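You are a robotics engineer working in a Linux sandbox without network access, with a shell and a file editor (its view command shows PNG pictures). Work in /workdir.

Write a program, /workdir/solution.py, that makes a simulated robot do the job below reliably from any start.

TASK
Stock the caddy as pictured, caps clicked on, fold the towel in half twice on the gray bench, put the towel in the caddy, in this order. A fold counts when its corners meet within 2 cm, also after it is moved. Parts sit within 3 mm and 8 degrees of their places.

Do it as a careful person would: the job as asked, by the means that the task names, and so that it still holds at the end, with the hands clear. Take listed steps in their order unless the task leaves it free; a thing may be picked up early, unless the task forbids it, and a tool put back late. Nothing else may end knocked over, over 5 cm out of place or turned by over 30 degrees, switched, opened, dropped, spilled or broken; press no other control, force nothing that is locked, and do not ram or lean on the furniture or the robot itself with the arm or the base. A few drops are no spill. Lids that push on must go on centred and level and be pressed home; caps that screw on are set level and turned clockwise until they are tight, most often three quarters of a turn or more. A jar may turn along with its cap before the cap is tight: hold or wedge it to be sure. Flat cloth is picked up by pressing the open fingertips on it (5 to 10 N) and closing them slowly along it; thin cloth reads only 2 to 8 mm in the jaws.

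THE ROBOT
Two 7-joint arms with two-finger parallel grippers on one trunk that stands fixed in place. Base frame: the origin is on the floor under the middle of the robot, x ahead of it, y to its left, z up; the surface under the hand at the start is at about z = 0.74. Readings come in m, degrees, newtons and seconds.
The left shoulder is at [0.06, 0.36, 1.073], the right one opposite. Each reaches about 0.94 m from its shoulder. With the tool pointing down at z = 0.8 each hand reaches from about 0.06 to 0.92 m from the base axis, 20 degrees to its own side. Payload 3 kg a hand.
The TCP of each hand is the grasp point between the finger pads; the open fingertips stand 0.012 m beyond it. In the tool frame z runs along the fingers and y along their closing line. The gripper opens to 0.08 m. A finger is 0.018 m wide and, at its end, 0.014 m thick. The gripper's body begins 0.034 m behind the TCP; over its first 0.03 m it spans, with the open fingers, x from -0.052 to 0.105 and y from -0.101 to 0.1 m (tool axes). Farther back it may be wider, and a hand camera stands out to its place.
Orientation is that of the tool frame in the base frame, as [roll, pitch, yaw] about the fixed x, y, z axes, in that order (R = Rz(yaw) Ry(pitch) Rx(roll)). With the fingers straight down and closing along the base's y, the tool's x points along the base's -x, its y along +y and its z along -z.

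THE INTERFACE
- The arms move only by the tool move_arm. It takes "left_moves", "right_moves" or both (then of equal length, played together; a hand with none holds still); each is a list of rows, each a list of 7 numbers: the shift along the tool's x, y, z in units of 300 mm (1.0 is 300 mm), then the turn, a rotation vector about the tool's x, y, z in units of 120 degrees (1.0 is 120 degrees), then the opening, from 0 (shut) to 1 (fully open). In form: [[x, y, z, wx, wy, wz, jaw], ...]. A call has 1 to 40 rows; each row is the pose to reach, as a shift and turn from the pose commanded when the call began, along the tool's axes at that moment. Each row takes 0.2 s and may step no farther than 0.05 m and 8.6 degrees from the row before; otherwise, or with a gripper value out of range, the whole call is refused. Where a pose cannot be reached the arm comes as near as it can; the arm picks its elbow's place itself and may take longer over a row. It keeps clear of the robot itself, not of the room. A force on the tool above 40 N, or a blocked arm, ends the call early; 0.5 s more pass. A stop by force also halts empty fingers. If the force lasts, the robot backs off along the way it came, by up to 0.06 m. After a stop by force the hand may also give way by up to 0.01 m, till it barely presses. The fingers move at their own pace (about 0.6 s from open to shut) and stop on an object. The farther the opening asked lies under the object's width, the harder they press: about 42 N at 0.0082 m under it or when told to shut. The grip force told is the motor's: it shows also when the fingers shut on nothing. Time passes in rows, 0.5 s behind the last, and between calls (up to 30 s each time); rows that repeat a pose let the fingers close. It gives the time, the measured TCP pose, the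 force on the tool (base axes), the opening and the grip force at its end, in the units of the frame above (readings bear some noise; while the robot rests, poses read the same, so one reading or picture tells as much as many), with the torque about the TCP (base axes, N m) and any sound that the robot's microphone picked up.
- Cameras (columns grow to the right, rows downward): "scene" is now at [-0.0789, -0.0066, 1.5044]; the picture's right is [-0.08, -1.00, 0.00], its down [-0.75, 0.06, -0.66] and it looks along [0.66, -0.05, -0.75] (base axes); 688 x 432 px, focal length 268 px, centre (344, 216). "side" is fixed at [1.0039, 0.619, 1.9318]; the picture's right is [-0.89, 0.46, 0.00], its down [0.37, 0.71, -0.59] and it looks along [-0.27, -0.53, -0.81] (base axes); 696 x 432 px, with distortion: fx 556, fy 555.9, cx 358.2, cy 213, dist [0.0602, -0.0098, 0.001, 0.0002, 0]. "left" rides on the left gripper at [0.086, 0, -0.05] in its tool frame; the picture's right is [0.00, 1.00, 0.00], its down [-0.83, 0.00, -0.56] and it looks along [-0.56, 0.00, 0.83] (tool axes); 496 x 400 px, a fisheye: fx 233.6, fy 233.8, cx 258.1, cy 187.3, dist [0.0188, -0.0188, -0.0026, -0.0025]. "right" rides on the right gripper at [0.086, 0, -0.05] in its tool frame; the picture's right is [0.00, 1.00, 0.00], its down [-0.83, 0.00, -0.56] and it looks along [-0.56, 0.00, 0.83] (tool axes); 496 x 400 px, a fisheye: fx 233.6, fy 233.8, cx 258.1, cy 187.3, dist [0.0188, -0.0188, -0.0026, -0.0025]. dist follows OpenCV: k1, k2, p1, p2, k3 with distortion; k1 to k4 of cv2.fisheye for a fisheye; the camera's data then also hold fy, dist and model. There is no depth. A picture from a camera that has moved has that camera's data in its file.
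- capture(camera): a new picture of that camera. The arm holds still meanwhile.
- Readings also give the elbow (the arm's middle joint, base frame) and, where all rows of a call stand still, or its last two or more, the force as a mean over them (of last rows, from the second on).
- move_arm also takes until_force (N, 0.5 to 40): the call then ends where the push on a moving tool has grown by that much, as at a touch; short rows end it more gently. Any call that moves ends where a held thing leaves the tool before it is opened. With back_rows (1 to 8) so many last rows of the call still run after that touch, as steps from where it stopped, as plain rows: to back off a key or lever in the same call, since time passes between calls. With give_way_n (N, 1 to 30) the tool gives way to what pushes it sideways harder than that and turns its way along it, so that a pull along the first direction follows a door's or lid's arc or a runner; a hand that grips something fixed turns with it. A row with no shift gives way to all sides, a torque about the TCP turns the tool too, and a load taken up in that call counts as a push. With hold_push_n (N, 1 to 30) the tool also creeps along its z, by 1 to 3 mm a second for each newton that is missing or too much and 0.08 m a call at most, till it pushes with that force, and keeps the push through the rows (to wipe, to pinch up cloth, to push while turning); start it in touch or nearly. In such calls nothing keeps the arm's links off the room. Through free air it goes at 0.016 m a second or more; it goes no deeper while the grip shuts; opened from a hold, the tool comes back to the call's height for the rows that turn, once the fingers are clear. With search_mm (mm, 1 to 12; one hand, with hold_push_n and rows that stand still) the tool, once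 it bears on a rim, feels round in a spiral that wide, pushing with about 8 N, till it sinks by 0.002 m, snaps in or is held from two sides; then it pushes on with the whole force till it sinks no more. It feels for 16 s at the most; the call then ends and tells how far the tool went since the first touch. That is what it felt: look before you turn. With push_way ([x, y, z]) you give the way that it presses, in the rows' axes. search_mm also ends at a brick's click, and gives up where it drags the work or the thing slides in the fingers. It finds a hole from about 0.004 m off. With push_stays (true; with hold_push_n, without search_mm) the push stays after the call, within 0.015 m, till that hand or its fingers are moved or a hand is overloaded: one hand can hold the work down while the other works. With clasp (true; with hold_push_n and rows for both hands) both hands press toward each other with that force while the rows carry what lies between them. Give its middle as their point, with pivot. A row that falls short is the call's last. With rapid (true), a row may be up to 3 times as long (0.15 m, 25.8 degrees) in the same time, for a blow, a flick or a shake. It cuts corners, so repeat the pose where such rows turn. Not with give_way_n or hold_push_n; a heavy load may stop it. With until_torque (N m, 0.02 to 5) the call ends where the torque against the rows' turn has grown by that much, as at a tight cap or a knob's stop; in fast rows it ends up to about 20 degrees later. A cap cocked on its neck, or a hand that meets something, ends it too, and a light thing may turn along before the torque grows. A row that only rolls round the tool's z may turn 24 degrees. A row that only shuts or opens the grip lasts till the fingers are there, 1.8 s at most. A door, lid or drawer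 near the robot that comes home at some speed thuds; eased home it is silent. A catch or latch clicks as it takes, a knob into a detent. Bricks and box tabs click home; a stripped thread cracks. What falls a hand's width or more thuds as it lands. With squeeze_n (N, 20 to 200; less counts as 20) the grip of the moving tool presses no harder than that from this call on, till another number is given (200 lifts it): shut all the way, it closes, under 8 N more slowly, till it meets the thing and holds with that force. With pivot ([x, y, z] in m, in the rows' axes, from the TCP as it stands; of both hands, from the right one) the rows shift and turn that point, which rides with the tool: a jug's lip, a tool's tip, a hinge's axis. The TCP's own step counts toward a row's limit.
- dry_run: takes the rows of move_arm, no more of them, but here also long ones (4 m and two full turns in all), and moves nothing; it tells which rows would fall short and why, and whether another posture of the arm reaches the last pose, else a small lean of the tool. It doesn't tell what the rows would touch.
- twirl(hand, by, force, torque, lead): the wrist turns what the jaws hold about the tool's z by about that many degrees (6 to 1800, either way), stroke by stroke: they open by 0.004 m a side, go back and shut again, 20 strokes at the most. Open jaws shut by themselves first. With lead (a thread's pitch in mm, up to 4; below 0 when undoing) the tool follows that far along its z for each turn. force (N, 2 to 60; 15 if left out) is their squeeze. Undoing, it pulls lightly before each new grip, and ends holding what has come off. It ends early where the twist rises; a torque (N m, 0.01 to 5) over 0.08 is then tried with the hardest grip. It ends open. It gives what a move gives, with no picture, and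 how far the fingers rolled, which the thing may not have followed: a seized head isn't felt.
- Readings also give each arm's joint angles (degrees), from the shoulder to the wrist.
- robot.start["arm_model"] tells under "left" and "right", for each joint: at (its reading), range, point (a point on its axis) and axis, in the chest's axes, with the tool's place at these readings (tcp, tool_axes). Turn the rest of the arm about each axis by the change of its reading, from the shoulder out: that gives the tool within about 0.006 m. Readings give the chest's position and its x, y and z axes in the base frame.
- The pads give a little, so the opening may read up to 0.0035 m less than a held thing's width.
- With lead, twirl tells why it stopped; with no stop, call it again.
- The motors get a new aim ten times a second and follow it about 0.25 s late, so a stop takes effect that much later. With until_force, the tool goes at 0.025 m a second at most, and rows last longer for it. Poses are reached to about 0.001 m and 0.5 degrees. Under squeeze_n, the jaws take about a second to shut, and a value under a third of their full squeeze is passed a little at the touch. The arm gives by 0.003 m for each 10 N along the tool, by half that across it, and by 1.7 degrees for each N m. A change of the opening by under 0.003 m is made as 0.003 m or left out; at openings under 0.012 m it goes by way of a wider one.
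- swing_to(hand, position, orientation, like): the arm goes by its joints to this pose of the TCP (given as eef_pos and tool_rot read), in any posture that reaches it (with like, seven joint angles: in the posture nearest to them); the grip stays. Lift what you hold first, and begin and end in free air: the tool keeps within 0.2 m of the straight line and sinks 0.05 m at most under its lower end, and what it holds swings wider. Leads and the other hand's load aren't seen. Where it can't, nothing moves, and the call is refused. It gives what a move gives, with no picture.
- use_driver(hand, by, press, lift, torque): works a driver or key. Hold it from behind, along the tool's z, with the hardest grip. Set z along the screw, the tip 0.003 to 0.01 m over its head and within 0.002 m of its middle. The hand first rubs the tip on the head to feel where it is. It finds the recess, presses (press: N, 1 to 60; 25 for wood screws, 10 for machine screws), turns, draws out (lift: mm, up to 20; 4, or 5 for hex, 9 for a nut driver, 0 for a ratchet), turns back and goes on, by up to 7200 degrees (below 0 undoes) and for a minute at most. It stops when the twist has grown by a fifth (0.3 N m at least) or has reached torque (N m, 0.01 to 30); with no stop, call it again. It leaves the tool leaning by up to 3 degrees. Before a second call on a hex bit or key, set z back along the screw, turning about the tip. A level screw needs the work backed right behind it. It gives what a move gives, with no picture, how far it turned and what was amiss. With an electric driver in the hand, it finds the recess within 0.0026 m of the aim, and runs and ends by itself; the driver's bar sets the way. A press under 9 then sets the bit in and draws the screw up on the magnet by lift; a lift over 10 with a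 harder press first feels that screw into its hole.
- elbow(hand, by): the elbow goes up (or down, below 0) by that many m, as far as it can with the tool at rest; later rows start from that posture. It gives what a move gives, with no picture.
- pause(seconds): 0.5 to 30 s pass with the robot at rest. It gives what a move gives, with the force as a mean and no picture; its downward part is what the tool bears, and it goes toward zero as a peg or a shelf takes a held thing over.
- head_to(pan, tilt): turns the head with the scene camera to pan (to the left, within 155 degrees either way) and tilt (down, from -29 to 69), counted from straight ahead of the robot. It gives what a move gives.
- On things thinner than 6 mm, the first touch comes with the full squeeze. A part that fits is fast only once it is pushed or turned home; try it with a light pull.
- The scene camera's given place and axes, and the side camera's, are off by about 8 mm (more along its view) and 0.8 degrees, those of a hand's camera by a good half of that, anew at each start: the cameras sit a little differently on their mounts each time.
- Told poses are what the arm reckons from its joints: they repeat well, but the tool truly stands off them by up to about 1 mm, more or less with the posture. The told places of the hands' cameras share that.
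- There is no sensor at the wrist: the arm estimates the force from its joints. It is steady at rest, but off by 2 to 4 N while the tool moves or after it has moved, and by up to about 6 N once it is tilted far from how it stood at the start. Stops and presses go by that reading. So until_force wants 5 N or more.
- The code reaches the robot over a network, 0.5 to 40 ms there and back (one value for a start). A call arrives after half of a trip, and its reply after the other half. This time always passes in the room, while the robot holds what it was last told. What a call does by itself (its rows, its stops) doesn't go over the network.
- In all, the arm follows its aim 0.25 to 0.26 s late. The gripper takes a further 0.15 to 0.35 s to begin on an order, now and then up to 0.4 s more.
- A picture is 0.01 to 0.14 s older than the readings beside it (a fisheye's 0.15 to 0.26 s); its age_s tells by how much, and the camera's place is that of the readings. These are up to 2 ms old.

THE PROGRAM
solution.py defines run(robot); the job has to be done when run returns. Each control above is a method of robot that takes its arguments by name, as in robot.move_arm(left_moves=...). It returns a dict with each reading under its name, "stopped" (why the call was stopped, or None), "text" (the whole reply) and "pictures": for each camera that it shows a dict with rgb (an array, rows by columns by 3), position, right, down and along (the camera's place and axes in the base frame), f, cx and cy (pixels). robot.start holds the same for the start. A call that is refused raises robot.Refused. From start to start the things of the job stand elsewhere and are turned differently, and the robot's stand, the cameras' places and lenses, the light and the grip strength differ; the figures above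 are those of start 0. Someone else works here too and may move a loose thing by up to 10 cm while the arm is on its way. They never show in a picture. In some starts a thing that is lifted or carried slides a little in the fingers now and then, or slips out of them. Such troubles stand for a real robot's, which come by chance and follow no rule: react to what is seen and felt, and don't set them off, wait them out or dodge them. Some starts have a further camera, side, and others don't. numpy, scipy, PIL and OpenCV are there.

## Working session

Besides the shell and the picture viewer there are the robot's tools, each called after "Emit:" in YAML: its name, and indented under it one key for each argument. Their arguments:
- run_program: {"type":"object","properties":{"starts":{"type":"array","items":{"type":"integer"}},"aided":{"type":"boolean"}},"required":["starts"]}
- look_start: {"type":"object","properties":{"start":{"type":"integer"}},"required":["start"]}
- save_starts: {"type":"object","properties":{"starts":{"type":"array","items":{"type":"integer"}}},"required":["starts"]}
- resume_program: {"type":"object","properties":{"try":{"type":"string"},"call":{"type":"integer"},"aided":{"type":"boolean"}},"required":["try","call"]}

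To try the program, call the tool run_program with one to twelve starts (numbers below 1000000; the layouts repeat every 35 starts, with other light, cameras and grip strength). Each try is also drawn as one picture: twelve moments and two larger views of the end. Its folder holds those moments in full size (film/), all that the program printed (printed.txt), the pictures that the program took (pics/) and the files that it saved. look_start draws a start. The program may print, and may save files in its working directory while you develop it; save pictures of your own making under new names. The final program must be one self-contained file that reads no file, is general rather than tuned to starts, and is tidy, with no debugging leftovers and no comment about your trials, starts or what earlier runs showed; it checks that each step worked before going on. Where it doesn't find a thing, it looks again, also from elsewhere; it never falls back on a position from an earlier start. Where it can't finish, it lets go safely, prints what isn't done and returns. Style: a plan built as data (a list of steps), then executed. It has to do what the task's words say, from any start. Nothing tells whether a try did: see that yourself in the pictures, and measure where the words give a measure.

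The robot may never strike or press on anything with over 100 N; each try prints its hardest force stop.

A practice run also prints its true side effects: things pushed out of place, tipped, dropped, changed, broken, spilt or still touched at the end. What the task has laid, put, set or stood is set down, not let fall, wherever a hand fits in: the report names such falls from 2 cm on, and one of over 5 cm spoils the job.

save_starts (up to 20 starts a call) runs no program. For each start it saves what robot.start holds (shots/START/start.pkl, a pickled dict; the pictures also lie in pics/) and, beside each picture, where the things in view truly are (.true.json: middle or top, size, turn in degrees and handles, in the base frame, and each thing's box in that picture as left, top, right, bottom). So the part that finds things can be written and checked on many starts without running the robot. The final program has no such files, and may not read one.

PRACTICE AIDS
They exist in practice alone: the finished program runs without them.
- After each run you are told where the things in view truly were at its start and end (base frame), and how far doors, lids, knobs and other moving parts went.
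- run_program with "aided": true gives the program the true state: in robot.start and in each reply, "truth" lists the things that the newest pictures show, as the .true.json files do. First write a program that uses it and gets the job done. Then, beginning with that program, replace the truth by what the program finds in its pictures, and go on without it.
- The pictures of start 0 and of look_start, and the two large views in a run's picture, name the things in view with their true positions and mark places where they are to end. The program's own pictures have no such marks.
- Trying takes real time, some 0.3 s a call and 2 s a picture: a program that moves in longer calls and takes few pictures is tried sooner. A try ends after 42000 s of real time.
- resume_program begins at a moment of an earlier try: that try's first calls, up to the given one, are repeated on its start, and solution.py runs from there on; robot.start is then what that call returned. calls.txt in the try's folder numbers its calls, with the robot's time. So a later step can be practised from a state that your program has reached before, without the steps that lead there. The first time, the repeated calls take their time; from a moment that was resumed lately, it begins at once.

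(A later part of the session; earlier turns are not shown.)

```bash
cd /workdir && cat src/a_geom.py src/b_camera.py src/c_shapes.py
```

```text
"""Stock the caddy, fold the towel in half twice on the bench and lay it in the caddy."""
import copy
import dataclasses
import itertools

import cv2
import numpy as np
from scipy import ndimage, optimize, spatial
from scipy.spatial.transform import Rotation

X, Y, Z = np.eye(3)
HANDS = ("left", "right")
OTHER = {"left": "right", "right": "left"}
SIDE = {"left": 1, "right": -1}
BENCH = 0.74
OPEN = 0.08


# ---------------------------------------------------------------- geometry

def ramp(value, zero, one):
    return np.clip((value - zero) / (one - zero), 0, 1)


def unit(v):
    v = np.asarray(v, float)
    return v / np.linalg.norm(v, axis=-1, keepdims=True)


def norm(v):
    return np.linalg.norm(v, axis=-1)


def level(v):
    """The horizontal unit vector along v."""
    return unit([v[0], v[1], 0.0])


def at_height(p, z):
    return np.array([p[0], p[1], z])


def turn(axis, degrees):
    return Rotation.from_rotvec(np.asarray(axis, float) * degrees, degrees=True).as_matrix()


def heading(degrees):
    return np.array([np.cos(np.radians(degrees)), np.sin(np.radians(degrees)), 0.0])


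def bearing(v):
    return np.degrees(np.arctan2(v[1], v[0]))


def wrap(degrees, period=360.0):
    return (degrees + period / 2) % period - period / 2


def pose(p, rot):
    t = np.eye(4)
    t[:3, :3], t[:3, 3] = rot, p
    return t


def spun(axis, degrees):
    return pose((0, 0, 0), turn(axis, degrees))


def tilt_of(t):
    return np.degrees(np.arccos(np.clip(t[..., 2, 2], -1, 1)))


def shifted(t, by):
    return pose(t[:3, 3] + by, t[:3, :3])


def inverse(t):
    return pose(-t[:3, :3].T @ t[:3, 3], t[:3, :3].T)


def apply(t, points):
    return np.asarray(points) @ t[:3, :3].T + t[:3, 3]


def down(yaw=0.0, tilt=0.0):
    """Fingers down. At yaw 0 they close along y, the camera on the robot's side; tilt raises the camera."""
    return turn(Z, yaw) @ np.diag([-1.0, 1.0, -1.0]) @ turn(Y, tilt)


def angle_between(a, b):
    return np.degrees(Rotation.from_matrix(a[:3, :3].T @ b[:3, :3]).magnitude())


def blend(a, b, s):
    spin = Rotation.from_matrix(a[:3, :3].T @ b[:3, :3]).as_rotvec()
    return pose(a[:3, 3] + (b[:3, 3] - a[:3, 3]) * s, a[:3, :3] @ Rotation.from_rotvec(spin * s).as_matrix())


class Arm:
    """Kinematics of one arm, for many postures at once; angles in radians."""

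    def __init__(self, start, hand):
        model = start["arm_model"][hand]
        chest = pose(start["chest position"], np.array(start["chest axes"]).T)
        self.hand = hand
        self.zero = np.radians(model["at"])
        self.low, self.high = np.radians(model["range"]).T
        self.points = apply(chest, model["point"])
        self.axes = unit(np.array(model["axis"]) @ chest[:3, :3].T)
        self.tool = chest @ pose(model["tcp"], np.array(model["tool_axes"]).T)
        self.cross = np.array([np.cross(np.eye(3), a) for a in self.axes])
        self.base = self.points[0]

    def forward(self, q):
        """Tool rotations and places, and each joint's axis and point."""
        d = q - self.zero
        rot, pos = np.tile(np.eye(3), (len(q), 1, 1)), np.zeros((len(q), 3))
        axes, points = [], []
        for i, k in enumerate(self.cross):
            axes.append(rot @ self.axes[i])
            points.append(rot @ self.points[i] + pos)
            step = np.eye(3) + np.sin(d[:, i, None, None]) * k + (1 - np.cos(d[:, i, None, None])) * (k @ k)
            rot = rot @ step
            pos = points[-1] - rot @ self.points[i]
        return rot @ self.tool[:3, :3], rot @ self.tool[:3, 3] + pos, np.stack(axes, 1), np.stack(points, 1)

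    def cramped(self, targets):
        """From 0 to 1: how near the shoulder the wrist has to be, so that the elbow swings inward."""
        return ramp(norm(targets[:, :3, 3] - 0.2 * targets[:, :3, 2] - self.base), 0.37, 0.32)

    def seed(self, targets):
        """Elbow-up postures that face the targets, with the last joint turned to suit."""
        wrist = targets[:, :3, 3] - 0.2 * targets[:, :3, 2] - self.base
        inward = -SIDE[self.hand]
        swing = np.outer(self.cramped(targets), [-55 * inward, -70, 75 * inward, 55, 65 * inward, 0, 0])
        q = np.radians([0.0, 25, 0, 110, 0, 45, 0] + swing)
        q[:, 0] += np.arctan2(wrist[:, 1], wrist[:, 0]) * self.axes[0, 2]
        rot, _, axes, _ = self.forward(q)
        want, have, spin = targets[:, :3, 0], rot[:, :, 0], axes[:, 6]
        roll = np.arctan2(np.sum(np.cross(have, want) * spin, 1), np.sum(have * want, 1))
        middle = (self.low[6] + self.high[6]) / 2
        q[:, 6] = wrap(roll - middle, 2 * np.pi) + middle
        return q

    def solve(self, targets, q=None, rounds=30):
        """Elbow-up postures for the targets, and the room (degrees) each leaves to the joints' ends."""
        targets = np.asarray(targets).reshape(-1, 4, 4)
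        q = self.seed(targets) if q is None else np.array(np.broadcast_to(q, (len(targets), 7)))
        cramped = self.cramped(targets)
        for i in range(rounds + 1):
            rot, pos, axes, points = self.forward(q)
            spin = Rotation.from_matrix(targets[:, :3, :3] @ rot.transpose(0, 2, 1)).as_rotvec()
            error = np.hstack([targets[:, :3, 3] - pos, 0.3 * spin])
            if i == rounds:
                break
            jac = np.concatenate([np.cross(axes, pos[:, None] - points), 0.3 * axes], 2).transpose(0, 2, 1)
            jt = jac.transpose(0, 2, 1)
            inv = jt @ np.linalg.inv(jac @ jt + 2e-4 * np.eye(6))
            wish = np.zeros_like(q)
            if i < rounds - 6:
                wish[:, 2] = -0.5 * q[:, 2] * (1 - cramped)
                wish[:, 4] = (-1.3 * SIDE[self.hand] - q[:, 4]) * cramped
            step = wish + (inv @ (error - (jac @ wish[..., None])[..., 0])[..., None])[..., 0]
            q = q + step * np.minimum(1, 0.4 / (np.abs(step).max(1, keepdims=True) + 1e-9))
        room = np.minimum(q - self.low, self.high - q)
        room[:, 3] = np.minimum(2 * room[:, 3], q[:, 3] - np.radians(30))
        return q, np.where(norm(error) < 0.001, np.degrees(room.min(1)), -1000 * norm(error))

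    def eased(self, tool):
        """The pose, brought as far toward the shoulder or away from it as it takes neither to stretch nor to fold the arm."""
        reach = norm(tool[:3, 3] - 0.2 * tool[:3, 2] - self.base)
        inward = level(self.base - tool[:3, 3])
        if reach < 0.68:
            return shifted(tool, inward * min(reach - 0.3, 0))
        tools = np.array([shifted(tool, inward * by) for by in np.arange(0, 0.2, 0.01)])
        q, room = self.solve(tools, rounds=15)
        return tools[np.argmax((q[:, 3] > np.radians(38)) & (room > -1))]


# ---------------------------------------------------------------- cameras

CAMERA = np.array([0.086, 0.0, -0.05])

# hue from, hue to, saturation from, saturation to
COLOURS = {"red": (-15, 15, 0.35, 1.1), "orange": (16, 32, 0.38, 1.1), "yellow": (34, 66, 0.47, 1.1),
           "green": (68, 140, 0.17, 1.1), "blue": (195, 235, 0.22, 1.1), "wood": (28, 55, 0.16, 0.5)}
GLOSS = {"yellow": 0.2, "green": 0.2, "black": 1.0}


def lookup(image, pixels):
    """An image's values at any array of pixel places; nothing outside of it."""
    flat = np.reshape(pixels, (-1, 2)).astype(np.float32)
    rows = np.resize(flat, (len(flat) // 512 + 1, 512, 2))
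    values = cv2.remap(image, rows, None, cv2.INTER_LINEAR).reshape(-1, *image.shape[2:])[:len(flat)]
    return values.reshape(np.shape(pixels)[:-1] + image.shape[2:])


class View:
    """One white-balanced picture with the place and lens of its camera."""

    def __init__(self, picture, hand=None, tool=None, opening=None):
        self.hand, self.tool, self.opening = hand, tool, opening
        self.eye = np.array(picture["position"], float)
        u, _, vt = np.linalg.svd(np.array([picture["right"], picture["down"], picture["along"]], float))
        self.axes = u @ vt
        self.focal = np.array([picture["f"], picture.get("fy", picture["f"])])
        self.centre = np.array([picture["cx"], picture["cy"]])
        self.fisheye = picture.get("model") == "fisheye"
        self.dist = np.array(picture["dist"][:4]) if self.fisheye else np.zeros(4)
        rgb = cv2.GaussianBlur(np.asarray(picture["rgb"], np.float32) / 255, (0, 0), 0.6)
        high, low = rgb.max(2), rgb.min(2)
        gray = rgb[(high - low < 0.2 * high) & (low > 0.27) & (high < 0.96)]
        cast = np.median(gray / gray.max(1, keepdims=True), 0) if len(gray) > 100 else np.ones(3, np.float32)
        self.rgb = np.minimum(rgb / cast, 1)
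        self.maps = {}

    def corrected(self, mount):
        """The same picture from a camera shifted (m) and turned (rad) along its own axes."""
        view = copy.copy(self)
        view.eye = self.eye + mount[:3] @ self.axes
        view.axes = Rotation.from_rotvec(mount[3:]).as_matrix() @ self.axes
        view.maps = {k: v for k, v in self.maps.items() if k != "clear"}
        return view

    def without(self, points):
        """The same picture, less the part that the points' hull covers."""
        view = copy.copy(self)
        hull = cv2.convexHull(self.project(points).round().astype(np.int32))
        view.maps = {**self.maps, "clear": cv2.erode(cv2.fillConvexPoly(self.map("clear").copy(), hull, 0), None)}
        return view

    def bend(self, angle):
        a, k = angle * angle, self.dist
        return angle * (1 + a * (k[0] + a * (k[1] + a * (k[2] + a * k[3]))))

    def project(self, points):
        c = (np.asarray(points) - self.eye) @ self.axes.T
        r = np.maximum(np.hypot(c[..., 0], c[..., 1]), 1e-9)
        angle = np.minimum(np.arctan2(r, c[..., 2]), 1.4)
        radius = self.bend(angle) if self.fisheye else np.tan(angle)
        return c[..., :2] * (radius / r)[..., None] * self.focal + self.centre

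    def rays(self, pixels):
        d = (np.asarray(pixels, float) - self.centre) / self.focal
        r = np.maximum(norm(d), 1e-9)
        angle = np.arctan(r)
        if self.fisheye:
            table = np.linspace(0, 1.4, 400)
            angle = np.interp(r, self.bend(table), table)
        return np.concatenate([d * (np.sin(angle) / r)[..., None], np.cos(angle)[..., None]], -1) @ self.axes

    def on_plane(self, pixels, z):
        d = self.rays(pixels)
        return self.eye + d * ((z - self.eye[2]) / np.minimum(d[..., 2], -1e-3))[..., None]

    def sample(self, name, points):
        return lookup(self.map(name), self.project(points))

    def map(self, name):
        """How well each pixel fits a colour's name, from 0 to 1."""
        if name not in self.maps:
            self.maps[name] = (self.uncovered() if name == "clear" else self.likeness(name)).astype(np.float32)
        return self.maps[name]

    def likeness(self, name):
        hue, saturation, value = cv2.split(cv2.cvtColor(self.rgb, cv2.COLOR_RGB2HSV))
        if name == "light":
            return value
        if name == "shade":
            return np.sqrt(self.rgb)
        if name == "pale":
            return self.rgb[..., 2] + 0.05
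        if name in ("black", "white"):
            around = cv2.morphologyEx(cv2.blur(value, (3, 3)), cv2.MORPH_CLOSE, np.ones((61, 61), np.uint8))
            share = value / (cv2.blur(around, (15, 15)) + 0.01)
            if name == "white":
                return ramp(share, 0.6, 1.0) * ramp(saturation, 0.3, 0.2)
            return ramp(share, 0.85, 0.45) * ramp(saturation * (value + 0.1), 0.17, 0.11)
        first, last, low, high = COLOURS[name]
        off = abs(wrap(hue - (first + last) / 2)) - (last - first) / 2
        return (ramp(off, 2, -2) * ramp(saturation, low - 0.06, low + 0.06) * ramp(saturation, high + 0.05, high - 0.05)
                * ramp(value, 0.06, 0.14))

    def uncovered(self):
        """1 where neither the gripper nor the lens's rim is in the picture."""
        clear = np.zeros(self.rgb.shape[:2], np.uint8)
        if self.hand is None:
            return clear + 1
        cv2.circle(clear, tuple(self.centre.astype(int).tolist()), 238, 1, -1)
        half = self.opening / 2
        links = [[(half - 0.0005, 0.009), (half + 0.015, 0.009), (half + 0.015, -0.01), (half - 0.0005, -0.01)],
                 [(half + 0.008, -0.008), (half + 0.016, -0.008), (half + 0.027, -0.024), (half + 0.027, -0.04),
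                  (half + 0.01, -0.04)]]
        solids = [[(x, s * y, z) for x in (-0.0095, 0.0095) for y, z in link] for link in links for s in (-1, 1)]
        solids += [[(x, y + dy, -0.0335) for x in (-0.1, 0.0) for dy in (0, 0.02)] + [(0.02, y + dy, z)
                   for dy in (0, 0.02) for z in (-0.036, -0.1)] for y in np.arange(-0.14, 0.14, 0.02)]
        for solid in solids:
            corners = self.project(apply(self.tool, solid)).round().astype(np.int32)
            cv2.fillConvexPoly(clear, cv2.convexHull(corners), 0)
        return cv2.erode(clear, np.ones((3, 3), np.uint8), borderValue=0)

    def edges(self, colour, pixels, normals, reach, covered=False):
        """How far out along each normal the colour ends (with None, any colour), and how sure that is."""
        steps = np.arange(-reach - 2, reach + 2.01, 0.5)
        lines = pixels[:, None] + normals[:, None] * steps[:, None]
        rgb = lookup(self.rgb, lines)
        jump = norm(rgb[:, 6:-2] - rgb[:, 2:-6])
        fall = np.ones_like(jump)
        if colour:
            own = lookup(self.map(colour), lines)
            fall = np.clip(own[:, :-8] - own[:, 8:], GLOSS.get(colour, 0), 1)
        if not covered:
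            clear = lookup(self.map("clear"), lines) > 0.9
            fall = fall * clear[:, :-8] * clear[:, 8:]
        steps = steps[4:-4]
        best = np.argmax(np.sqrt(jump) * fall * (1 - 0.4 * (steps / reach) ** 2), 1)
        each = np.arange(len(pixels))
        near = abs(steps - steps[best, None]) <= 1.5
        peak = (jump * near).max(1, keepdims=True)
        share = np.maximum(jump - 0.7 * peak, 0) * near + 1e-9 * near
        return share @ steps / share.sum(1), ramp(peak[:, 0], 0.02, 0.08) * ramp(fall[each, best], 0.05, 0.4)

    def outline(self, colour, least=400):
        """Pixels and outward normals along the free rim of the colour's largest patch."""
        mask = cv2.morphologyEx((self.map(colour) > 0.5).astype(np.uint8), cv2.MORPH_OPEN, np.ones((3, 3), np.uint8))
        rims = [r for r in cv2.findContours(mask, cv2.RETR_EXTERNAL, cv2.CHAIN_APPROX_NONE)[0]
                if cv2.contourArea(r) > least]
        if not rims:
            return np.zeros((0, 2)), np.zeros((0, 2))
        rim = ndimage.gaussian_filter1d(max(rims, key=cv2.contourArea)[:, 0].astype(float), 2, 0, mode="wrap")
        along = unit(np.roll(rim, -2, 0) - np.roll(rim, 2, 0) + 1e-9)
        normals = along[:, ::-1] * [-1, 1]
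        offset, sure = self.edges(colour, rim, normals, 3)
        free = (sure > 0.5) & (lookup(self.map("clear"), rim + 5 * normals) > 0.9)
        return (rim + normals * offset[:, None])[free], normals[free]


# ---------------------------------------------------------------- the hand cameras' mounts
< truncated lines 339-415 >
....insert(circle(diameter, 24), 2, z, 1)
        middles, below = (ring[1:] + ring[:-1]) / 2, np.tile(-Z, (24, 1))
        self.creases = np.r_[np.sum(self.first * self.second, 1) < 0.5, np.ones(24, bool)]
        self.middles, self.pieces = np.vstack([self.middles, middles]), np.vstack([self.pieces, np.diff(ring, axis=0)])
        self.first, self.second = np.vstack([self.first, below]), np.vstack([self.second, below])
        self.outward = np.vstack([self.outward, middles * (1, 1, 0)])
        return self

    def rim(self, place, eye, creases=True):
        """Middles, pieces and outward directions of the edges that show from the eye."""
        sight = unit(apply(inverse(place), eye) - self.middles)
        first, second = np.sum(self.first * sight, 1), np.sum(self.second * sight, 1)
        on = (first * second < 0) | (self.creases & creases & (np.minimum(first, second) > 0.15))
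        out = unit(np.cross(self.pieces[on], sight[on]))
        out *= np.sign(np.sum(out * self.outward[on], 1))[:, None]
        return apply(place, self.middles[on]), self.pieces[on] @ place[:3, :3].T, out @ place[:3, :3].T


def solid(section, profile, step):
    """A closed section, scaled along z by a profile of (scale, z) from the bottom to the top."""
    size = norm(section).max()
    profile = subdivided(np.array([(0, profile[0][1]), *profile, (0, profile[-1][1])]) * [size, 1], step)
    section = subdivided(section, step)[:-1] / size
    grid = np.concatenate(np.broadcast_arrays(profile[:, None, :1] * section, profile[:, None, 1:]), 2)[..., :3]
    beside = np.roll(grid, -1, 1)
    faces = unit(np.cross(beside[1:] - grid[:-1], grid[1:] - beside[:-1]))
    starts, ends, first, second = (np.vstack([a.reshape(-1, 3), b.reshape(-1, 3)]) for a, b in (
        (beside[1:-1], grid[:-1]), (grid[1:-1], grid[1:]), (faces[:-1], np.roll(faces, 1, 1)), (faces[1:], faces)))
    convex = np.sum(np.cross(first, second) * unit(ends - starts), 1) > 0.01
    points = grid.reshape(-1, 3)
    cloud = points[np.unique(np.round(points / step), axis=0, return_index=True)[1]]
    return Shape(*(a[convex] for a in (starts, ends, first, second, first + second)), cloud)


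def plate(loops, z, step, cloud):
    """The edges of a level face; it lies to the left of each loop."""
    lines = [np.insert(subdivided(loop, step), 2, z, 1) for loop in loops]
    starts, ends = np.vstack([line[:-1] for line in lines]), np.vstack([line[1:] for line in lines])
    up = np.tile(Z, (len(starts), 1))
    return Shape(starts, ends, up, -up, np.cross(ends - starts, Z), cloud)


def turned(rot, first, last, step):
    return [turn(Z, yaw) @ rot for yaw in np.arange(first, last, step)]


@dataclasses.dataclass(eq=False)
class Kind:
    """A sort of thing: its shape about its middle, how it can rest, the search's step and the fit that counts."""
    name: str
    shape: Shape
    rests: list
    step: float
    sure: float

    def lift(self, rot):
        return -(self.shape.cloud @ rot[2]).min()


UPRIGHT = np.eye(3)
BOARD_TOP = BENCH + 0.012
POCKETS = {"yellow": (-0.1225, 0.0885), "green": (-0.1225, 0.03), "red": (-0.1225, -0.03), "blue": (-0.1225, -0.0885)}
POCKET_DEPTH = 0.018
BAY, BAY_SIZE = np.array([0.029, 0.0, -0.006]), np.array([0.236, 0.224])

BOTTLE = Kind("bottle", solid(circle(0.036), [(0.95, -0.0435), (1, -0.0425), (1, 0.0225), (0.5, 0.0325), (0.5, 0.0435)],
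                              0.005), [UPRIGHT] + turned(turn(Y, 90), 0, 360, 15), 0.004, 0.33)
BLOCK = Kind("block", solid(rectangle(0.0396, 0.0246), [(1, -0.0298), (1, 0.0298)], 0.004),
             [r for rot in (UPRIGHT, turn(X, 90), turn(Y, 90)) for r in turned(rot, 0, 180, 15)], 0.004, 0.55)
CAP = Kind("cap", solid(circle(0.026, 24), [(1, -0.008), (1, 0.008)], 0.004).hollowed(0.0185, -0.008),
           [UPRIGHT] + turned(turn(Y, 90), 0, 180, 20) + turned(turn(Y, 35), 0, 360, 40), 0.003, 0.55)
BOARD = Kind("board", plate([rectangle(0.24, 0.16)], 0.006, 0.01,
                            solid(rectangle(0.24, 0.16), [(1, -0.006), (1, 0.006)], 0.006).cloud),
             turned(UPRIGHT, -90, 90, 6), 0.01, 0.45)
TUB = Kind("tub", solid(rectangle(0.218, 0.138), [(0.93, -0.03), (1, 0.03)], 0.01), turned(UPRIGHT, -90, 90, 10), 0.012, 0.35)
TOWEL = Kind("towel", plate([rectangle(0.342, 0.342)], 0.001, 0.01,
                            solid(rectangle(0.342, 0.342), [(1, -0.001), (1, 0.001)], 0.03).cloud),
             turned(UPRIGHT, -44, 45, 4), 0.01, 0.25)
LEAFLET = Kind("leaflet", plate([rectangle(0.282, 0.42)], 0, 0.01, np.insert(rectangle(0.282, 0.42), 2, 0, 1)),
               turned(turn(Y, -70), -24, 25, 3), 0.008, 0.5)
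CADDY = Kind("caddy", plate([rectangle(0.31, 0.24)] + [
    (circle(0.038) if colour in ("yellow", "green") else rectangle(0.0268, 0.0419))[::-1] + at
    for colour, at in POCKETS.items()], 0.012, 0.004,
    solid(rectangle(0.31, 0.24), [(1, -0.012), (1, 0.012)], 0.01).cloud), turned(UPRIGHT, -30, 31, 4), 0.006, 0.6)


# ---------------------------------------------------------------- fitting shapes to pictures

def refine(shape, colour, views, guess, slack, axes=UPRIGHT, reaches=(5, 3, 2)):
    """The place that lays the shape's outline on the colour's edges, and the share of the outline that fits.

    slack tells how far the guess may be off along (m) and about (degrees) the given axes."""
    prior = np.kron(np.eye(2), axes.T) / (np.array(slack) * np.repeat([1, np.pi / 180], 3))[:, None]
    place = guess
    for reach in reaches:
        rows, offsets, sures, lengths = [], [], [], []
        for view in views:
            points, pieces, outs = shape.rim(place, view.eye)
            pixels = view.project(points)
            along, across = view.project(points + pieces) - pixels, view.project(points + 0.001 * outs) - pixels
            normals = unit(along[:, ::-1] * [-1, 1] + 1e-9)
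            gain = np.sum(normals * across, 1)[:, None]
            normals *= np.sign(gain)
            offset, sure = view.edges(colour, pixels, normals, reach)
            rows.append(np.hstack([outs, np.cross(points - place[:3, 3], outs)]) * abs(gain) / 0.001)
            offsets.append(offset)
            sures.append(sure)
            lengths.append(norm(along) * (lookup(view.map("clear"), pixels + 2 * normals) > 0.9))
        rows, offsets, sures, lengths = map(np.concatenate, (rows, offsets, sures, lengths))
        moved = np.r_[place[:3, 3] - guess[:3, 3], Rotation.from_matrix(place[:3, :3] @ guess[:3, :3].T).as_rotvec()]
        change = np.zeros(6)
        for scale in (0.6 * reach, 0.4 * reach, 0.25 * reach, 0.25 * reach):
            weighted = rows.T * (lengths * sures / (1 + ((offsets - rows @ change) / scale) ** 2))
            change = np.linalg.solve(weighted @ rows + prior.T @ prior, weighted @ offsets - prior.T @ prior @ moved)
        place = pose(place[:3, 3] + change[:3], Rotation.from_rotvec(change[3:]).as_matrix() @ place[:3, :3])
    fitting = sures * ramp(abs(offsets - rows @ change), 1.5, 0.5)
    return place, fitting @ lengths / (lengths.sum() + 10)


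def contrast(shape, colour, views, place, shifts, width):
    """For each shift of the place: how much more of the colour lies just inside the outline than outside.

    With no colour: how much of the shape's edges shows at all."""
    total, count = 0, 1e-9
    for view in views:
        points, pieces, outs = shape.rim(place, view.eye, creases=not colour)
        sparse = slice(None, None, len(points) // 60 + 1)
        points, lengths, outs = points[sparse] + shifts[:, None], norm(pieces[sparse]), outs[sparse] * width
        inner, outer = view.project(points - outs), view.project(points + outs)
        clear = lookup(view.map("clear"), outer) * lengths / lengths.sum()
        step = lookup(view.map(colour or "shade"), inner) - lookup(view.map(colour or "shade"), outer)
        total = total + np.sum((step if colour else ramp(norm(step), 0.02, 0.16)) * clear, 1)
        count = count + clear.sum(1)
    return total / (count + 0.5)


def hunt(kind, colour, views, near, span, heights=(0,)):
    """The best fit of a thing that rests within the span of a place, at one of these heights over the bench."""
    def best_shift(place, colour, step, span):
        line = np.arange(-span, span + 1e-6, step)
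        shifts = np.array(list(itertools.product(line, line, heights)))
        scores = contrast(kind.shape, colour, views, place, shifts, 0.75 * step)
        return scores.max(), shifted(place, shifts[scores.argmax()])

    loose = kind in (BOTTLE, BLOCK, CAP)
    guesses = [best_shift(pose(at_height(near, BENCH + kind.lift(rot)), rot), None if kind is CADDY else colour, kind.step, span)
               for rot in kind.rests]
    slack = (0.01, 0.01, 0.002, 6, 6, 20) if loose else (0.02, 0.02, 1e-4, 0.05, 0.05, 10)
    reaches = (5, 3, 2, 2) if loose else (9, 5, 3, 2)
    if kind is CAP:
        reaches = (3, 2, 2)
        guesses = [best_shift(pose(at_height(guess[:3, 3], BENCH + CAP.lift(guess[:3, :3])), guess[:3, :3] @ turn(X, flip)),
                              None, 0.0015, 0.006) for _, guess in guesses for flip in (0, 180)]
    guesses.sort(key=lambda guess: -guess[0])
    fits = [refine(kind.shape, colour, views, guess, slack, reaches=reaches) for _, guess in guesses[:4]]
    return max(fits, key=lambda fit: fit[1] - 0.05 * (kind is CAP and abs(wrap(tilt_of(fit[0]), 90)) > 12))


def in_fingers(shape, view, guess):
    """The place of a held thing, which may have slid and turned between the pads, and how much better than the guess it fits."""
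    grip = inverse(view.tool)
    points, pieces, outs = shape.rim(guess, view.eye)
    pairs = np.array([apply(grip, points + side * 0.0006 * outs) for side in (-1, 1)])
    slides = np.mgrid[-0.014:0.0141:0.001, 0:1, -0.008:0.0181:0.001].reshape(3, -1).T
    swings = np.arange(-30, 31, 2.5)
    shade, scores = view.map("shade"), []
    for swing in swings:
        pixels = view.project(apply(view.tool, (pairs @ turn(Y, swing).T)[:, None] + slides[:, None]))
        weights = lookup(view.map("clear"), pixels[1]) * norm(pieces) / norm(pieces).sum()
        found = np.sum(ramp(norm(lookup(shade, pixels[0]) - lookup(shade, pixels[1])), 0.02, 0.12) * weights, 1)
        scores.append(found / (weights.sum(1) + 0.1) - 4 * norm(slides) - abs(swing) / 400)
    swing, slide = np.unravel_index(np.argmax(scores), np.shape(scores))
    place = view.tool @ pose(slides[slide], turn(Y, swings[swing])) @ grip @ guess
    (place, share), (_, kept) = (refine(shape, None, [view], start, (0.001, 0.0003, 0.001, 0.5, 1.5, 0.5), view.tool[:3, :3], (3, 2))
                                 for start in (place, guess))
    return place, share - max(kept, 0.35)


def blobs(colour, views, low, high, size, count=4):
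    """Places between two corners where the views agree on a patch of the colour of about that size."""
    grid = np.mgrid[low[0]:high[0]:0.004, low[1]:high[1]:0.004, 0:1].reshape(3, -1).T
    shape = (len(np.arange(low[0], high[0], 0.004)), -1)
    votes = []
    for z in BENCH + np.array([0.01, 0.022] if colour == "black" else [0.015, 0.04, 0.07]):
        clear = np.array([v.sample("clear", grid + z * Z) for v in views])
        seen = np.array([v.sample(colour, grid + z * Z) for v in views]) * clear
        vote = (seen.sum(0) / (clear.sum(0) + 0.7)).reshape(shape) ** 2
        votes.append(ndimage.gaussian_filter(vote, size / 0.016) - ndimage.gaussian_filter(vote, size / 0.006))
    votes = np.max(votes, 0)
    peaks = np.flatnonzero((votes == ndimage.maximum_filter(votes, 9)) & (votes > 0.01))
    return grid[peaks[np.argsort(-votes.flat[peaks])][:count]]


def hollow_end_down(place, views):
    """The cap's place with its z toward the closed end, and how plainly the views show which end that is."""
    ring = np.insert(circle(2, 16), 2, 0, 1)
    evidence = 0.0
    for view, end in itertools.product(views, (-1, 1)):
        facing = end * place[:3, 2] @ unit(view.eye - place[:3, 3])
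        inner = apply(place, np.vstack([ring * r for r in (0.003, 0.0055, 0.0075)]) + end * 0.008 * Z)
        outer = apply(place, ring * 0.0112 + end * 0.008 * Z)
        shown = min(view.sample("clear", outer).min(), 1 - max(view.sample(c, inner).mean() for c in COLOURS) * 4)
        share = np.percentile(view.sample("light", inner), 12) / (np.percentile(view.sample("light", outer), 35) + 0.01)
        evidence += end * ramp(facing, 0.2, 0.5) * max(shown, 0) * np.clip((share - 0.75) / 0.15, -1, 1)
    return (place if evidence >= 0 else place @ spun(X, 180)), abs(evidence)


def label_turn(place, view):
    """By how many degrees an edge of the label is seen off where the bottle's place has it; None if none shows plainly."""
    fitted, share = refine(BOTTLE.shape, None, [view], place, (0.002, 0.002, 0.0003, 1, 1, 0.01), reaches=(3, 2))
    eye = apply(inverse(fitted), view.eye)
    side, turns = np.sign(eye[1]), np.arange(-28, 29)
    ring = np.array([heading(91 * side + by) for by in turns])
    points = apply(fitted, 0.0184 * ring + np.reshape([-16, -13, -10, 4, 7, 10], (-1, 1, 1)) * Z / 1000)
    pale = view.sample("pale", points)
    fall = np.median(-side * ndimage.gaussian_filter1d(pale / (pale.mean() + 1e-6), 2.5, 1, order=1), 0)
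    edge = 8 + np.argmax(fall[8:-8])
    if (share < 0.45 or fall[edge] < 0.03 or level(eye) @ ring[edge] < 0.7 or unit(eye)[2] > 0.9
            or view.sample("clear", points[:, edge]).min() < 0.9):
        return None
    return np.average(turns, weights=np.maximum(fall - 0.6 * fall[edge], 0) * (abs(turns - turns[edge]) < 7))


def label_forward(place, colour, views):
    """The bottle's place with its x through the middle of the label, and by how many degrees that may be off."""
    angles = np.arange(-180, 180)
    ring = np.insert(circle(0.036, 360)[:-1], 2, 0, 1) * [-1, -1, 1]
    votes = np.zeros(360)
    for view in views:
        bare, printed = ([apply(place, ring + z * Z) for z in zs] for zs in ((-0.022, 0.02), (-0.01, 0.01)))
        facing = np.sum(unit(view.eye - printed[1]) * (unit(ring) @ place[:3, :3].T), 1)
        sight = ramp(facing, 0.1, 0.5) * view.sample("clear", bare + printed).min(0) / norm(view.eye - place[:3, 3])
        paler = np.log(view.sample("pale", printed) + 1e-3).mean(0) - np.log(view.sample("pale", bare) + 1e-3).mean(0)
        shown = view.sample(colour, apply(place, ring * 0.85 + 0.0255 * Z))
        half = max(0.14, np.max(paler * (sight * shown > 0)) / 2.5)
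        votes += sight * shown * np.clip(2 * (paler / half - 1), -1, 1)
    scores = (abs(wrap(angles[:, None] - angles)) <= 90) @ votes
    likely = angles[scores >= scores.max() - 8]
    middle = bearing(np.mean([heading(a) for a in likely], 0))
    place, doubt = place @ spun(Z, middle), abs(wrap(likely - middle)).max()
    turns = [by for by in (label_turn(place, view) for view in views) if by is not None]
    if turns and doubt < 20:
        return place @ spun(Z, np.mean(turns)), np.ptp(turns)
    return place, max(doubt, 8)
```

```bash
cd /workdir && cat src/d_motion.py src/e_scene.py
```

```text
# ---------------------------------------------------------------- motion

class Trouble(Exception):
    """A step cannot go on as planned."""


class Body:
    """Both arms, driven by poses in the base frame and openings in metres."""

    def __init__(self, robot):
        self.robot = robot
        self.reply = robot.start
        self.arms = {h: Arm(robot.start, h) for h in HANDS}
        self.jaw = {h: min(self.width(h), OPEN) for h in HANDS}
        self.mount = {h: np.zeros(6) for h in HANDS}
        self.clicked = False

    def tcp(self, hand):
        rot = Rotation.from_euler("xyz", self.reply[hand + "_tool_rot"], degrees=True)
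        return pose(self.reply[hand + "_eef_pos"], rot.as_matrix())

    def joints(self, hand):
        return np.radians(self.reply[hand + "_joint angles"])

    def width(self, hand):
        return self.reply[hand + "_gripper_width"]

    def force(self, hand):
        return np.array(self.reply[hand + "_force"])

    def rows(self, hand, path, jaws):
        steps = inverse(self.tcp(hand)) @ np.array(path)
        spins = Rotation.from_matrix(steps[:, :3, :3]).as_rotvec(degrees=True)
        return np.column_stack([steps[:, :3, 3] / 0.3, spins / 120, np.clip(jaws, 0, OPEN) / OPEN]).tolist()

    def play(self, paths, jaws, **options):
        """Runs one row for each pose, till one falls short; tells why it was stopped, if it was."""
        for first in range(0, len(jaws), 40):
            part, moves = slice(first, first + 40), {}
            for hand, path in paths.items():
                grip = [self.jaw[hand] if j is None else j for j in jaws[part]]
                moves[hand + "_moves"] = self.rows(hand, path[part], grip)
                self.jaw[hand] = grip[-1]
            self.reply = self.robot.move_arm(**moves, **options)
            self.clicked |= "snap" in self.reply.get("heard", "")
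            if self.reply["stopped"] or "out of reach" in self.reply["text"]:
                break
        return self.reply["stopped"]

    def could_follow(self, paths):
        """Whether the hands could travel to their paths and follow them together."""
        paths = {hand: self.route(hand, path[0], 0.95)[1:] + path[1:] for hand, path in paths.items()}
        moves = {hand + "_moves": self.rows(hand, path, [0.06] * len(path)) for hand, path in paths.items()}
        return "fall short" not in self.robot.dry_run(**moves)["text"]

    def move(self, goals, jaw=None, step=0.04, rows=1, **options):
        """Takes each hand through its pose or poses, the hands in step."""
        legs = {h: [self.tcp(h), *np.reshape(g, (-1, 4, 4))] for h, g in goals.items()}
        paths = {h: [] for h in goals}
        for ends in zip(*(zip(leg, leg[1:]) for leg in legs.values())):
            count = max(max(norm(b[:3, 3] - a[:3, 3]) / step, (a[2, 3] - b[2, 3]) / 0.022, angle_between(a, b) / 7.5, rows)
                        for a, b in ends)
            for hand, (a, b) in zip(goals, ends):
                paths[hand] += [blend(a, b, s) for s in np.linspace(0, 1, int(np.ceil(count)) + 1)[1:]]
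        return self.play(paths, [jaw] * len(paths[hand]), **options)

    def shift(self, hands, by, **options):
        return self.move({h: shifted(self.tcp(h), by) for h in hands}, **options)

    def route(self, hand, goal, height):
        """Up to the height, across and down, turning the way that the joints would."""
        arm, start, now = self.arms[hand], self.tcp(hand), self.joints(hand)
        a, b = (at_height(t[:3, 3], max(t[2, 3], height)) for t in (start, goal))
        shares = np.linspace(0, 1, 4)
        rots = arm.forward(now + shares[:, None] * (arm.solve(goal)[0] - now))[0]
        rots[0], rots[-1] = start[:3, :3], goal[:3, :3]
        return [arm.eased(pose(a + (b - a) * s, rot)) for s, rot in zip(shares, rots)] + [goal]

    def travel(self, goals, height=0.0, jaw=None):
        """A move through free air that has to arrive."""
        stopped = self.move({h: self.route(h, g, height) for h, g in goals.items()}, jaw)
        if stopped:
            raise Trouble(stopped)
        for hand, goal in goals.items():
            if not self.is_at(hand, goal):
                self.unwind(hand, goal)

    def is_at(self, hand, goal):
        return norm(self.tcp(hand)[:3, 3] - goal[:3, 3]) < 0.008 and angle_between(self.tcp(hand), goal) < 3

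    def rise(self, hand, height):
        tool = self.tcp(hand)
        if tool[2, 3] < height:
            self.move({hand: self.arms[hand].eased(shifted(tool, Z * (height - tool[2, 3])))}, step=0.025)

    def twist(self, hand):
        """By how many degrees the shoulder is off the plain elbow-up posture."""
        return np.degrees(abs(self.joints(hand) - self.arms[hand].solve(self.tcp(hand))[0][0])[:3].max())

    def unwind(self, hand, goal):
        """Reaches the goal from above by a swing into an elbow-up posture."""
        self.rise(hand, 0.97)
        high = self.arms[hand].eased(shifted(goal, Z * max(0.97 - goal[2, 3], 0)))
        try:
            self.reply = self.robot.swing_to(
                hand=hand, position=high[:3, 3].tolist(), like=np.degrees(self.arms[hand].solve(high)[0][0]).tolist(),
                orientation=Rotation.from_matrix(goal[:3, :3]).as_euler("xyz", degrees=True).tolist())
        except self.robot.Refused as refusal:
            raise Trouble(f"the {hand} hand cannot get there: {refusal}") from None
        if self.move({hand: goal}) or not self.is_at(hand, goal):
            raise Trouble(f"the {hand} hand fell short")

    def rest(self):
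        self.reply = self.robot.pause(seconds=0.5)

    def look(self, hand):
        """A picture of the hand's camera, taken once the arm has come to rest."""
        self.rest()
        picture = self.robot.capture(camera=hand)["pictures"][hand]
        return View(picture, hand, self.tcp(hand), self.width(hand)).corrected(self.mount[hand])


# ---------------------------------------------------------------- what stands on the bench, and how to take it

@dataclasses.dataclass(eq=False)
class Thing:
    """place is in the base frame; seat, in the caddy's, is set once it is stocked; doubt is that of its turn, in degrees."""
    name: str
    kind: Kind
    colour: str
    place: np.ndarray = None
    seat: np.ndarray = None
    doubt: float = 0.0
    taken_from: list = dataclasses.field(default_factory=list)

    def cloud(self):
        return apply(self.place, self.kind.shape.cloud)

    def covers(self, points):
        return np.all(abs(apply(inverse(self.place), points)[..., :2]) < self.kind.shape.cloud.max(0)[:2], -1)


@dataclasses.dataclass
class Carry:
    """A hand comes to reach, holds the thing at grasp (both in the thing's frame) and sets it down at goal."""
    thing: Thing
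    hand: str
    grasp: np.ndarray
    reach: np.ndarray
    width: float
    opening: float
    goal: np.ndarray


def hand_parts(inner, opening):
    """Boxes that bound the hand, endless toward the wrist: x from, x to, |y| from, |y| to, z of the front."""
    a, b = inner / 2, opening / 2
    return np.array([(-0.009, 0.009, a, b + 0.0145, 0.012), (-0.0105, 0.0105, a, b + 0.021, -0.008),
                     (-0.0105, 0.0105, a, b + 0.027, -0.018), (-0.032, 0.032, 0, 0.102, -0.034),
                     (0, 0.106, 0, 0.018, -0.034), (-0.052, 0.05, 0, 0.05, -0.052)], np.float32)


def corners_of(parts, tools):
    local = np.array([(x, s * y, z) for *xs, y0, y1, z in parts for x in xs for y in (y0, y1) for s in (-1, 1)])
    return local @ tools[..., :3, :3].swapaxes(-1, -2) + tools[..., None, :3, 3]


def gap_to(parts, tools, points):
    """For each tool pose, the least distance from the hand's parts to the points."""
    local = (points.astype(np.float32) - tools[:, None, :3, 3].astype(np.float32)) @ tools[:, :3, :3].astype(np.float32)
    x, y, z = local[..., 0], abs(local[..., 1]), local[..., 2]
    squares = [(x - np.clip(x, x0, x1)) ** 2 + (y - np.clip(y, y0, y1)) ** 2 + np.maximum(z - front, 0) ** 2
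               for x0, x1, y0, y1, front in parts]
    return np.sqrt(np.min(squares, (0, 2), initial=1.0))


def backed(tool, by):
    return shifted(tool, -by * tool[:3, 2])


def grasps_of(kind, widths, spots, rolls=(0,)):
    """Grips across the thing's axis: the tool in its frame as it holds and as it takes, width, spin, pitch and cost.

    widths gives the width at each spin about the axis; each spot is (height, set back, set aside, cost)."""
    grasps = []
    for pitch, (height, back, aside, cost) in itertools.product(range(-180, 180, 5), spots):
        for spin, width in widths.items():
            tool = pose(height * Z, down(spin, pitch)) @ pose((aside, 0, -back), UPRIGHT)
            if gap_to(hand_parts(0, 0)[3:], tool[None], kind.shape.cloud[::3])[0] > 0.0025:
                grasps += [(tool, tool @ spun(X, roll), width, spin, pitch, cost + (roll != 0)) for roll in rolls]
    return [np.array(column) for column in zip(*grasps)]


ROUND = range(0, 360, 15)
GRASPS = {
    BOTTLE: grasps_of(BOTTLE, dict.fromkeys(ROUND, 0.036), [(0.004, 0, 0, 0), (0.0125, 0, 0, 0.1), (0.0165, 0, 0, 0.4)] + [
        (height, back, 0, 1 + 60 * back) for height in (0.01, -0.004, -0.018, -0.03) for back in (0.002, 0.006, 0.0095)]),
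    BLOCK: grasps_of(BLOCK, {0: 0.0246, 90: 0.0396, 180: 0.0246, 270: 0.0396},
                     [(0.012, 0.002, 0, 0), (0.012, 0.007, 0, 0.1), (0.02, 0.003, 0, 0.3), (0.02, 0.007, 0, 0.5)] +
                     [(height, 0.01, 0, 1) for height in (-0.018, 0, 0.018)], (0, -10, 10)),
    CAP: grasps_of(CAP, dict.fromkeys(ROUND, 0.026), [(0, back, 0, 30 * back) for back in (0.002, 0.0045, 0.007)] + [
        (0, back, aside, 1 + 50 * back) for back in (0.005, 0.009, 0.0125) for aside in (-0.005, 0, 0.005)], (0, -10, 10))}
GAZE = np.array([-0.44, 0.0, 0.9])


class Scene:
    """The things as last seen, and the room that they leave to a hand."""

    def __init__(self, arms):
        self.arms = arms
        self.towel, self.caddy = Thing("towel", TOWEL, "orange"), Thing("caddy", CADDY, "white")
        self.board, self.tub = Thing("board", BOARD, "wood"), Thing("tub", TUB, "blue")
        self.goods = [Thing("polish bottle", BOTTLE, "yellow"), Thing("cleaner bottle", BOTTLE, "green"),
                      Thing("first cap", CAP, "black"), Thing("second cap", CAP, "black"),
                      Thing("red block", BLOCK, "red"), Thing("blue block", BLOCK, "blue")]
        self.leaflet = Thing("leaflet", LEAFLET, "white")
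        self.middle = None
        self.shunned = {hand: [] for hand in HANDS}

    def named(self, name):
        return next(thing for thing in self.goods if thing.name == name)

    def nearer_hand(self, point):
        """The right hand wherever it has room to look round a point, else the left."""
        return "right" if norm((point - self.arms["right"].base)[:2]) < 0.66 else "left"

    def move_caddy(self, place):
        self.caddy.place = place
        for thing in self.goods:
            if thing.seat is not None:
                thing.place = place @ thing.seat

    def ground(self, points):
        """The height of what a thing would rest on under each point."""
        height = np.full(np.shape(points)[:-1], BENCH)
        for thing in (self.towel, self.board, self.tub, self.caddy):
            if thing.place is not None:
                height = np.where(thing.covers(points), thing.cloud()[:, 2].max(), height)
        if self.caddy.place is not None:
            in_bay = np.all(abs(apply(inverse(self.caddy.place), points) - BAY)[..., :2] < BAY_SIZE / 2, -1)
            height = np.where(in_bay, self.caddy.place[2, 3] + BAY[2], height)
        return height

    def settled(self, kind, place):
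        """The place, set flat on its ground where it nearly is so; a round thing that does not stand gets a level y."""
        rot, tilt, snap = place[:3, :3], tilt_of(place), 18 if kind is BOTTLE else 12
        if kind is not BLOCK and snap < tilt < 180 - snap:
            rot = turn(Z, bearing(rot[:, 2])) @ turn(Y, tilt)
        axis = np.argmax(abs(rot[2]))
        up = rot[:, axis] * np.sign(rot[2, axis])
        if up[2] > np.cos(np.radians(snap if kind is CAP or tilt < snap else 5)):
            rot = Rotation.from_rotvec(np.cross(up, Z) / np.sinc(np.arccos(min(up[2], 1)) / np.pi)).as_matrix() @ rot
            height = self.ground(place[:3, 3]) + kind.lift(rot)
            if abs(height - place[2, 3]) < 0.004:
                return pose(at_height(place[:3, 3], height), rot)
        return pose(place[:3, 3], rot)

    def obstacles(self, but=()):
        clouds = [t.cloud() for t in (*self.goods, self.tub) if t.place is not None and t not in but]
        clouds += [apply(t.place, t.kind.shape.middles) for t in (self.board, self.caddy) if t.place is not None]
        return np.vstack(clouds + [np.zeros((1, 3))])

    def leaflet_gap(self, points):
        """How far the points keep from the leaflet; till it is found, from all the room behind the towel."""
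        place, half = self.leaflet.place, 0.22
        if place is None:
            place, half = pose(self.middle + 0.225 * X, turn(Y, -70)), 0.35
        local = apply(inverse(place), points)
        return np.max([local[..., 2], abs(local[..., 1]) - half, points[..., 2] - BENCH - 0.28], 0)

    def room(self, hand, tools):
        """Degrees left to the joints' ends; it runs out, too, toward the bench, the leaflet and the robot's body."""
        arm, parts = self.arms[hand], hand_parts(0, OPEN)
        q, room = arm.solve(tools)
        wrist, flange = arm.forward(q)[3][:, 4], tools[:, :3, 3] - 0.2 * tools[:, :3, 2]
        gaps = [wrist[:, 2] - BENCH - 0.1, self.leaflet_gap(wrist) - 0.1, self.leaflet_gap(flange) - 0.06,
                self.leaflet_gap(corners_of(parts, tools)).min(1) - 0.01]
        if self.leaflet.place is not None:
            gaps.append(gap_to(parts, tools, apply(self.leaflet.place, LEAFLET.shape.middles[::2])) - 0.015)
        for post, radius in (np.zeros(3), 0.14), (self.arms[OTHER[hand]].base, 0.21):
            gaps += [norm((point - post)[:, :2]) - radius for point in (wrist, flange)]
        gap = np.min(gaps, 0)
        return np.minimum(room, np.where(gap > 0, 5 + 500 * gap, 100 * gap - 1)), q

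    def cost_of(self, hand, tools, width, but):
        """What speaks against each pose of a hand with its fingers just open around a thing, and its free room."""
        parts = hand_parts(width, width + 0.008)
        corners = corners_of(parts, tools)
        fine = (corners[..., 2] - self.ground(corners)).min(1) > 0.002
        for failed in self.shunned[hand]:
            fine &= (norm(tools[:, :3, 3] - failed[:3, 3]) > 0.03) | (np.sum(tools[:, :3, :3] * failed[:3, :3], (1, 2)) < 2.6)
        fine = np.flatnonzero(fine)
        cost, gap = np.full(len(tools), np.inf), np.zeros(len(tools))
        if len(fine):
            room, q = self.room(hand, tools[fine])
            for by in -0.1 * tools[fine, :3, 2], 0.08 * Z:
                away = tools[fine]
                away[:, :3, 3] += by
                room = np.minimum(room, self.arms[hand].solve(away, q, 8)[1] + 3)
            points = self.obstacles(but)
            points = points[spatial.cKDTree(tools[fine, :3, 3]).query(points)[0] < 0.17]
            gap[fine] = gap_to(parts, tools[fine], points)
            roll = abs(np.degrees(q[:, 6] - (self.arms[hand].low[6] + self.arms[hand].high[6]) / 2))
            lean = 180 - tilt_of(tools[fine])
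            cost[fine] = np.where((room > 5) & (gap[fine] > 0.002) & (lean < 76), (lean / 40) ** 2 + lean / 100 + roll / 400
                                  + 2 * ramp(room, 15, 5) + 2 * ramp(gap[fine], 0.012, 0.002) ** 2, np.inf)
        return cost, gap

    def plan(self, thing, hands, goals, pitches=180, awkward=False):
        """The best way to carry the thing to one of the places that goals(spin) lists; None if there is none."""
        grasps, reaches, widths, spins, pitch, extra = GRASPS[thing.kind]
        places = [thing.place] + [thing.place @ spun(X, 180)] * (thing.kind is BLOCK)
        picks = []
        for hand, place, width in itertools.product(hands, places, np.unique(widths)):
            tools = place @ reaches
            each = np.flatnonzero((widths == width) & (abs(pitch) <= pitches) & ((extra >= 1) == awkward)
                                  & (tilt_of(tools) > (145 if awkward else 120)) & (abs(tools[:, 2, 1]) < 0.3))
            cost, gap = self.cost_of(hand, tools[each], width, [thing])
            cost += extra[each] + 3 * abs(tools[each, 2, 1])
            picks += [(c, hand, place, k, g) for c, k, g in zip(cost, each, gap) if np.isfinite(c)]
        best, least, known = None, np.inf, {}
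        for cost, hand, place, k, gap in sorted(picks, key=lambda pick: pick[0]):
            if cost >= least:
                break
            options = np.array(goals(spins[k]))
            tools = options @ grasps[k]
            key = hand, widths[k], np.round(tools[0] + 1e-6, 4).tobytes()
            if key not in known:
                known[key] = self.cost_of(hand, tools, widths[k], [thing])[0]
            total = cost + known[key] + abs(wrap(tilt_of(options), 90)) / 8
            if total.min() < least:
                least, best = total.min(), (place, Carry(
                    thing, hand, grasps[k], reaches[k], widths[k], widths[k] + np.clip(gap + 0.005, 0.008, 0.022),
                    options[total.argmin()]))
        if best is None:
            return None
        thing.place = best[0]
        return best[1]

    def headroom(self, path, held=None):
        """The height at which a hand, with what it holds, clears everything along the path."""
        path = np.array([blend(a, b, s) for a, b in zip(path, path[1:]) for s in np.linspace(0, 1, 5)])
        points = self.obstacles([held.thing] if held else [])
        lean = np.sin(np.radians(tilt_of(path))).max()
        near = spatial.cKDTree(path[:, :2, 3]).query(points[:, :2])[0] < 0.14 + 0.15 * lean
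        lowest = corners_of(hand_parts(0, OPEN), path)[..., 2].min(1)
        if held:
            lowest = np.minimum(lowest, [apply(t, held.thing.kind.shape.cloud)[:, 2].min() for t in path @ inverse(held.grasp)])
        return points[near, 2].max(initial=BENCH + 0.02) + 0.02 + (path[:, 2, 3] - lowest).max()

    def free_spots(self, thing, ready):
        """Level spots with room about them: a few on hard ground, and one on the towel, which creeps under a load.

        A thing that is ready for its seat needs little room, but the right hand has to reach it; any other needs a new spot."""
        spots = self.middle + np.mgrid[-0.12:0.15:0.02, -0.12:0.51:0.02, 0:1].reshape(3, -1).T
        heights = self.ground(spots[:, None] + np.insert(circle(0.064, 12), 2, 0, 1))
        spots[:, 2] = heights[:, 0]
        others = self.obstacles([thing])
        free = spatial.cKDTree(others[others[:, 2] > BOARD_TOP + 0.002, :2]).query(spots[:, :2])[0]
        stretch = {hand: abs(norm((spots - arm.base)[:, :2]) - 0.56) for hand, arm in self.arms.items()}
        near, far = np.sort(list(stretch.values()), 0)
        on_towel = self.towel.covers(spots[:, None] + np.insert(circle(0.11, 12), 2, 0, 1))
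        soft = on_towel.all(1)
        even = (np.ptp(heights, 1) == 0) & (soft == on_towel.any(1))
        for old in [] if ready else [thing.place[:3, 3], *thing.taken_from[-2:]]:
            even &= norm((spots - old)[:, :2]) > 0.07
        costs = np.where(even, 3 * np.maximum(0.13 - free, 0) + np.maximum(far if ready else near, 0.08), np.inf)
        fit = (free > 0.065) & (stretch["right"] < 0.2) if ready else (free > 0.115) & (near < 0.13)
        hard = []
        for i in np.argsort(costs):
            if even[i] and fit[i] and not soft[i] and all(norm(spots[i] - spot) > 0.07 for spot in hard):
                hard.append(spots[i])
        return hard[:3], [spots[np.argmin(costs + 10 * ~soft + far)]]

    def stage(self, thing, spots, leans):
        """Places on the spots with the thing leaning so about the fingers' closing line; if lying, its top toward the robot."""
        def goals(spin):
            rots = [turn(Y, lean) @ turn(Z, -spin) for lean in leans]
            return [pose(spot + Z * lift, turned_rot) for spot in spots for rot, lift in zip(rots, map(thing.kind.lift, rots))
                    for turned_rot in turned(rot, 0, 360, 20) if abs(rot[2, 2]) > 0.5 or turned_rot[0, 2] < -0.3]
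        return goals

    def viewpoint(self, hand, target, yaw, tilt, distance):
        """The pose in reach that comes nearest to showing the target from that side and distance."""
        changes = np.array(list(itertools.product(range(-180, 180, 20), (0, 15, -12), (0, 0.05, 0.1, 0.2))))
        inward = level(self.arms[hand].base - target)
        rots = [down(yaw + turn_by, tilt + tilt_by) for turn_by, tilt_by, _ in changes]
        tools = np.array([pose(target - rot @ (GAZE * distance + CAMERA) + inward * back, rot)
                          for rot, back in zip(rots, changes[:, 2])])
        tools[:, 2, 3] = np.maximum(tools[:, 2, 3], 0.875)
        room = self.room(hand, tools)[0]
        return tools[np.argmin(abs(changes) @ (1 / 30, 1 / 15, 15) + 2 * ramp(room, 15, 3) + np.maximum(3 - room, 0) * 10)]
```

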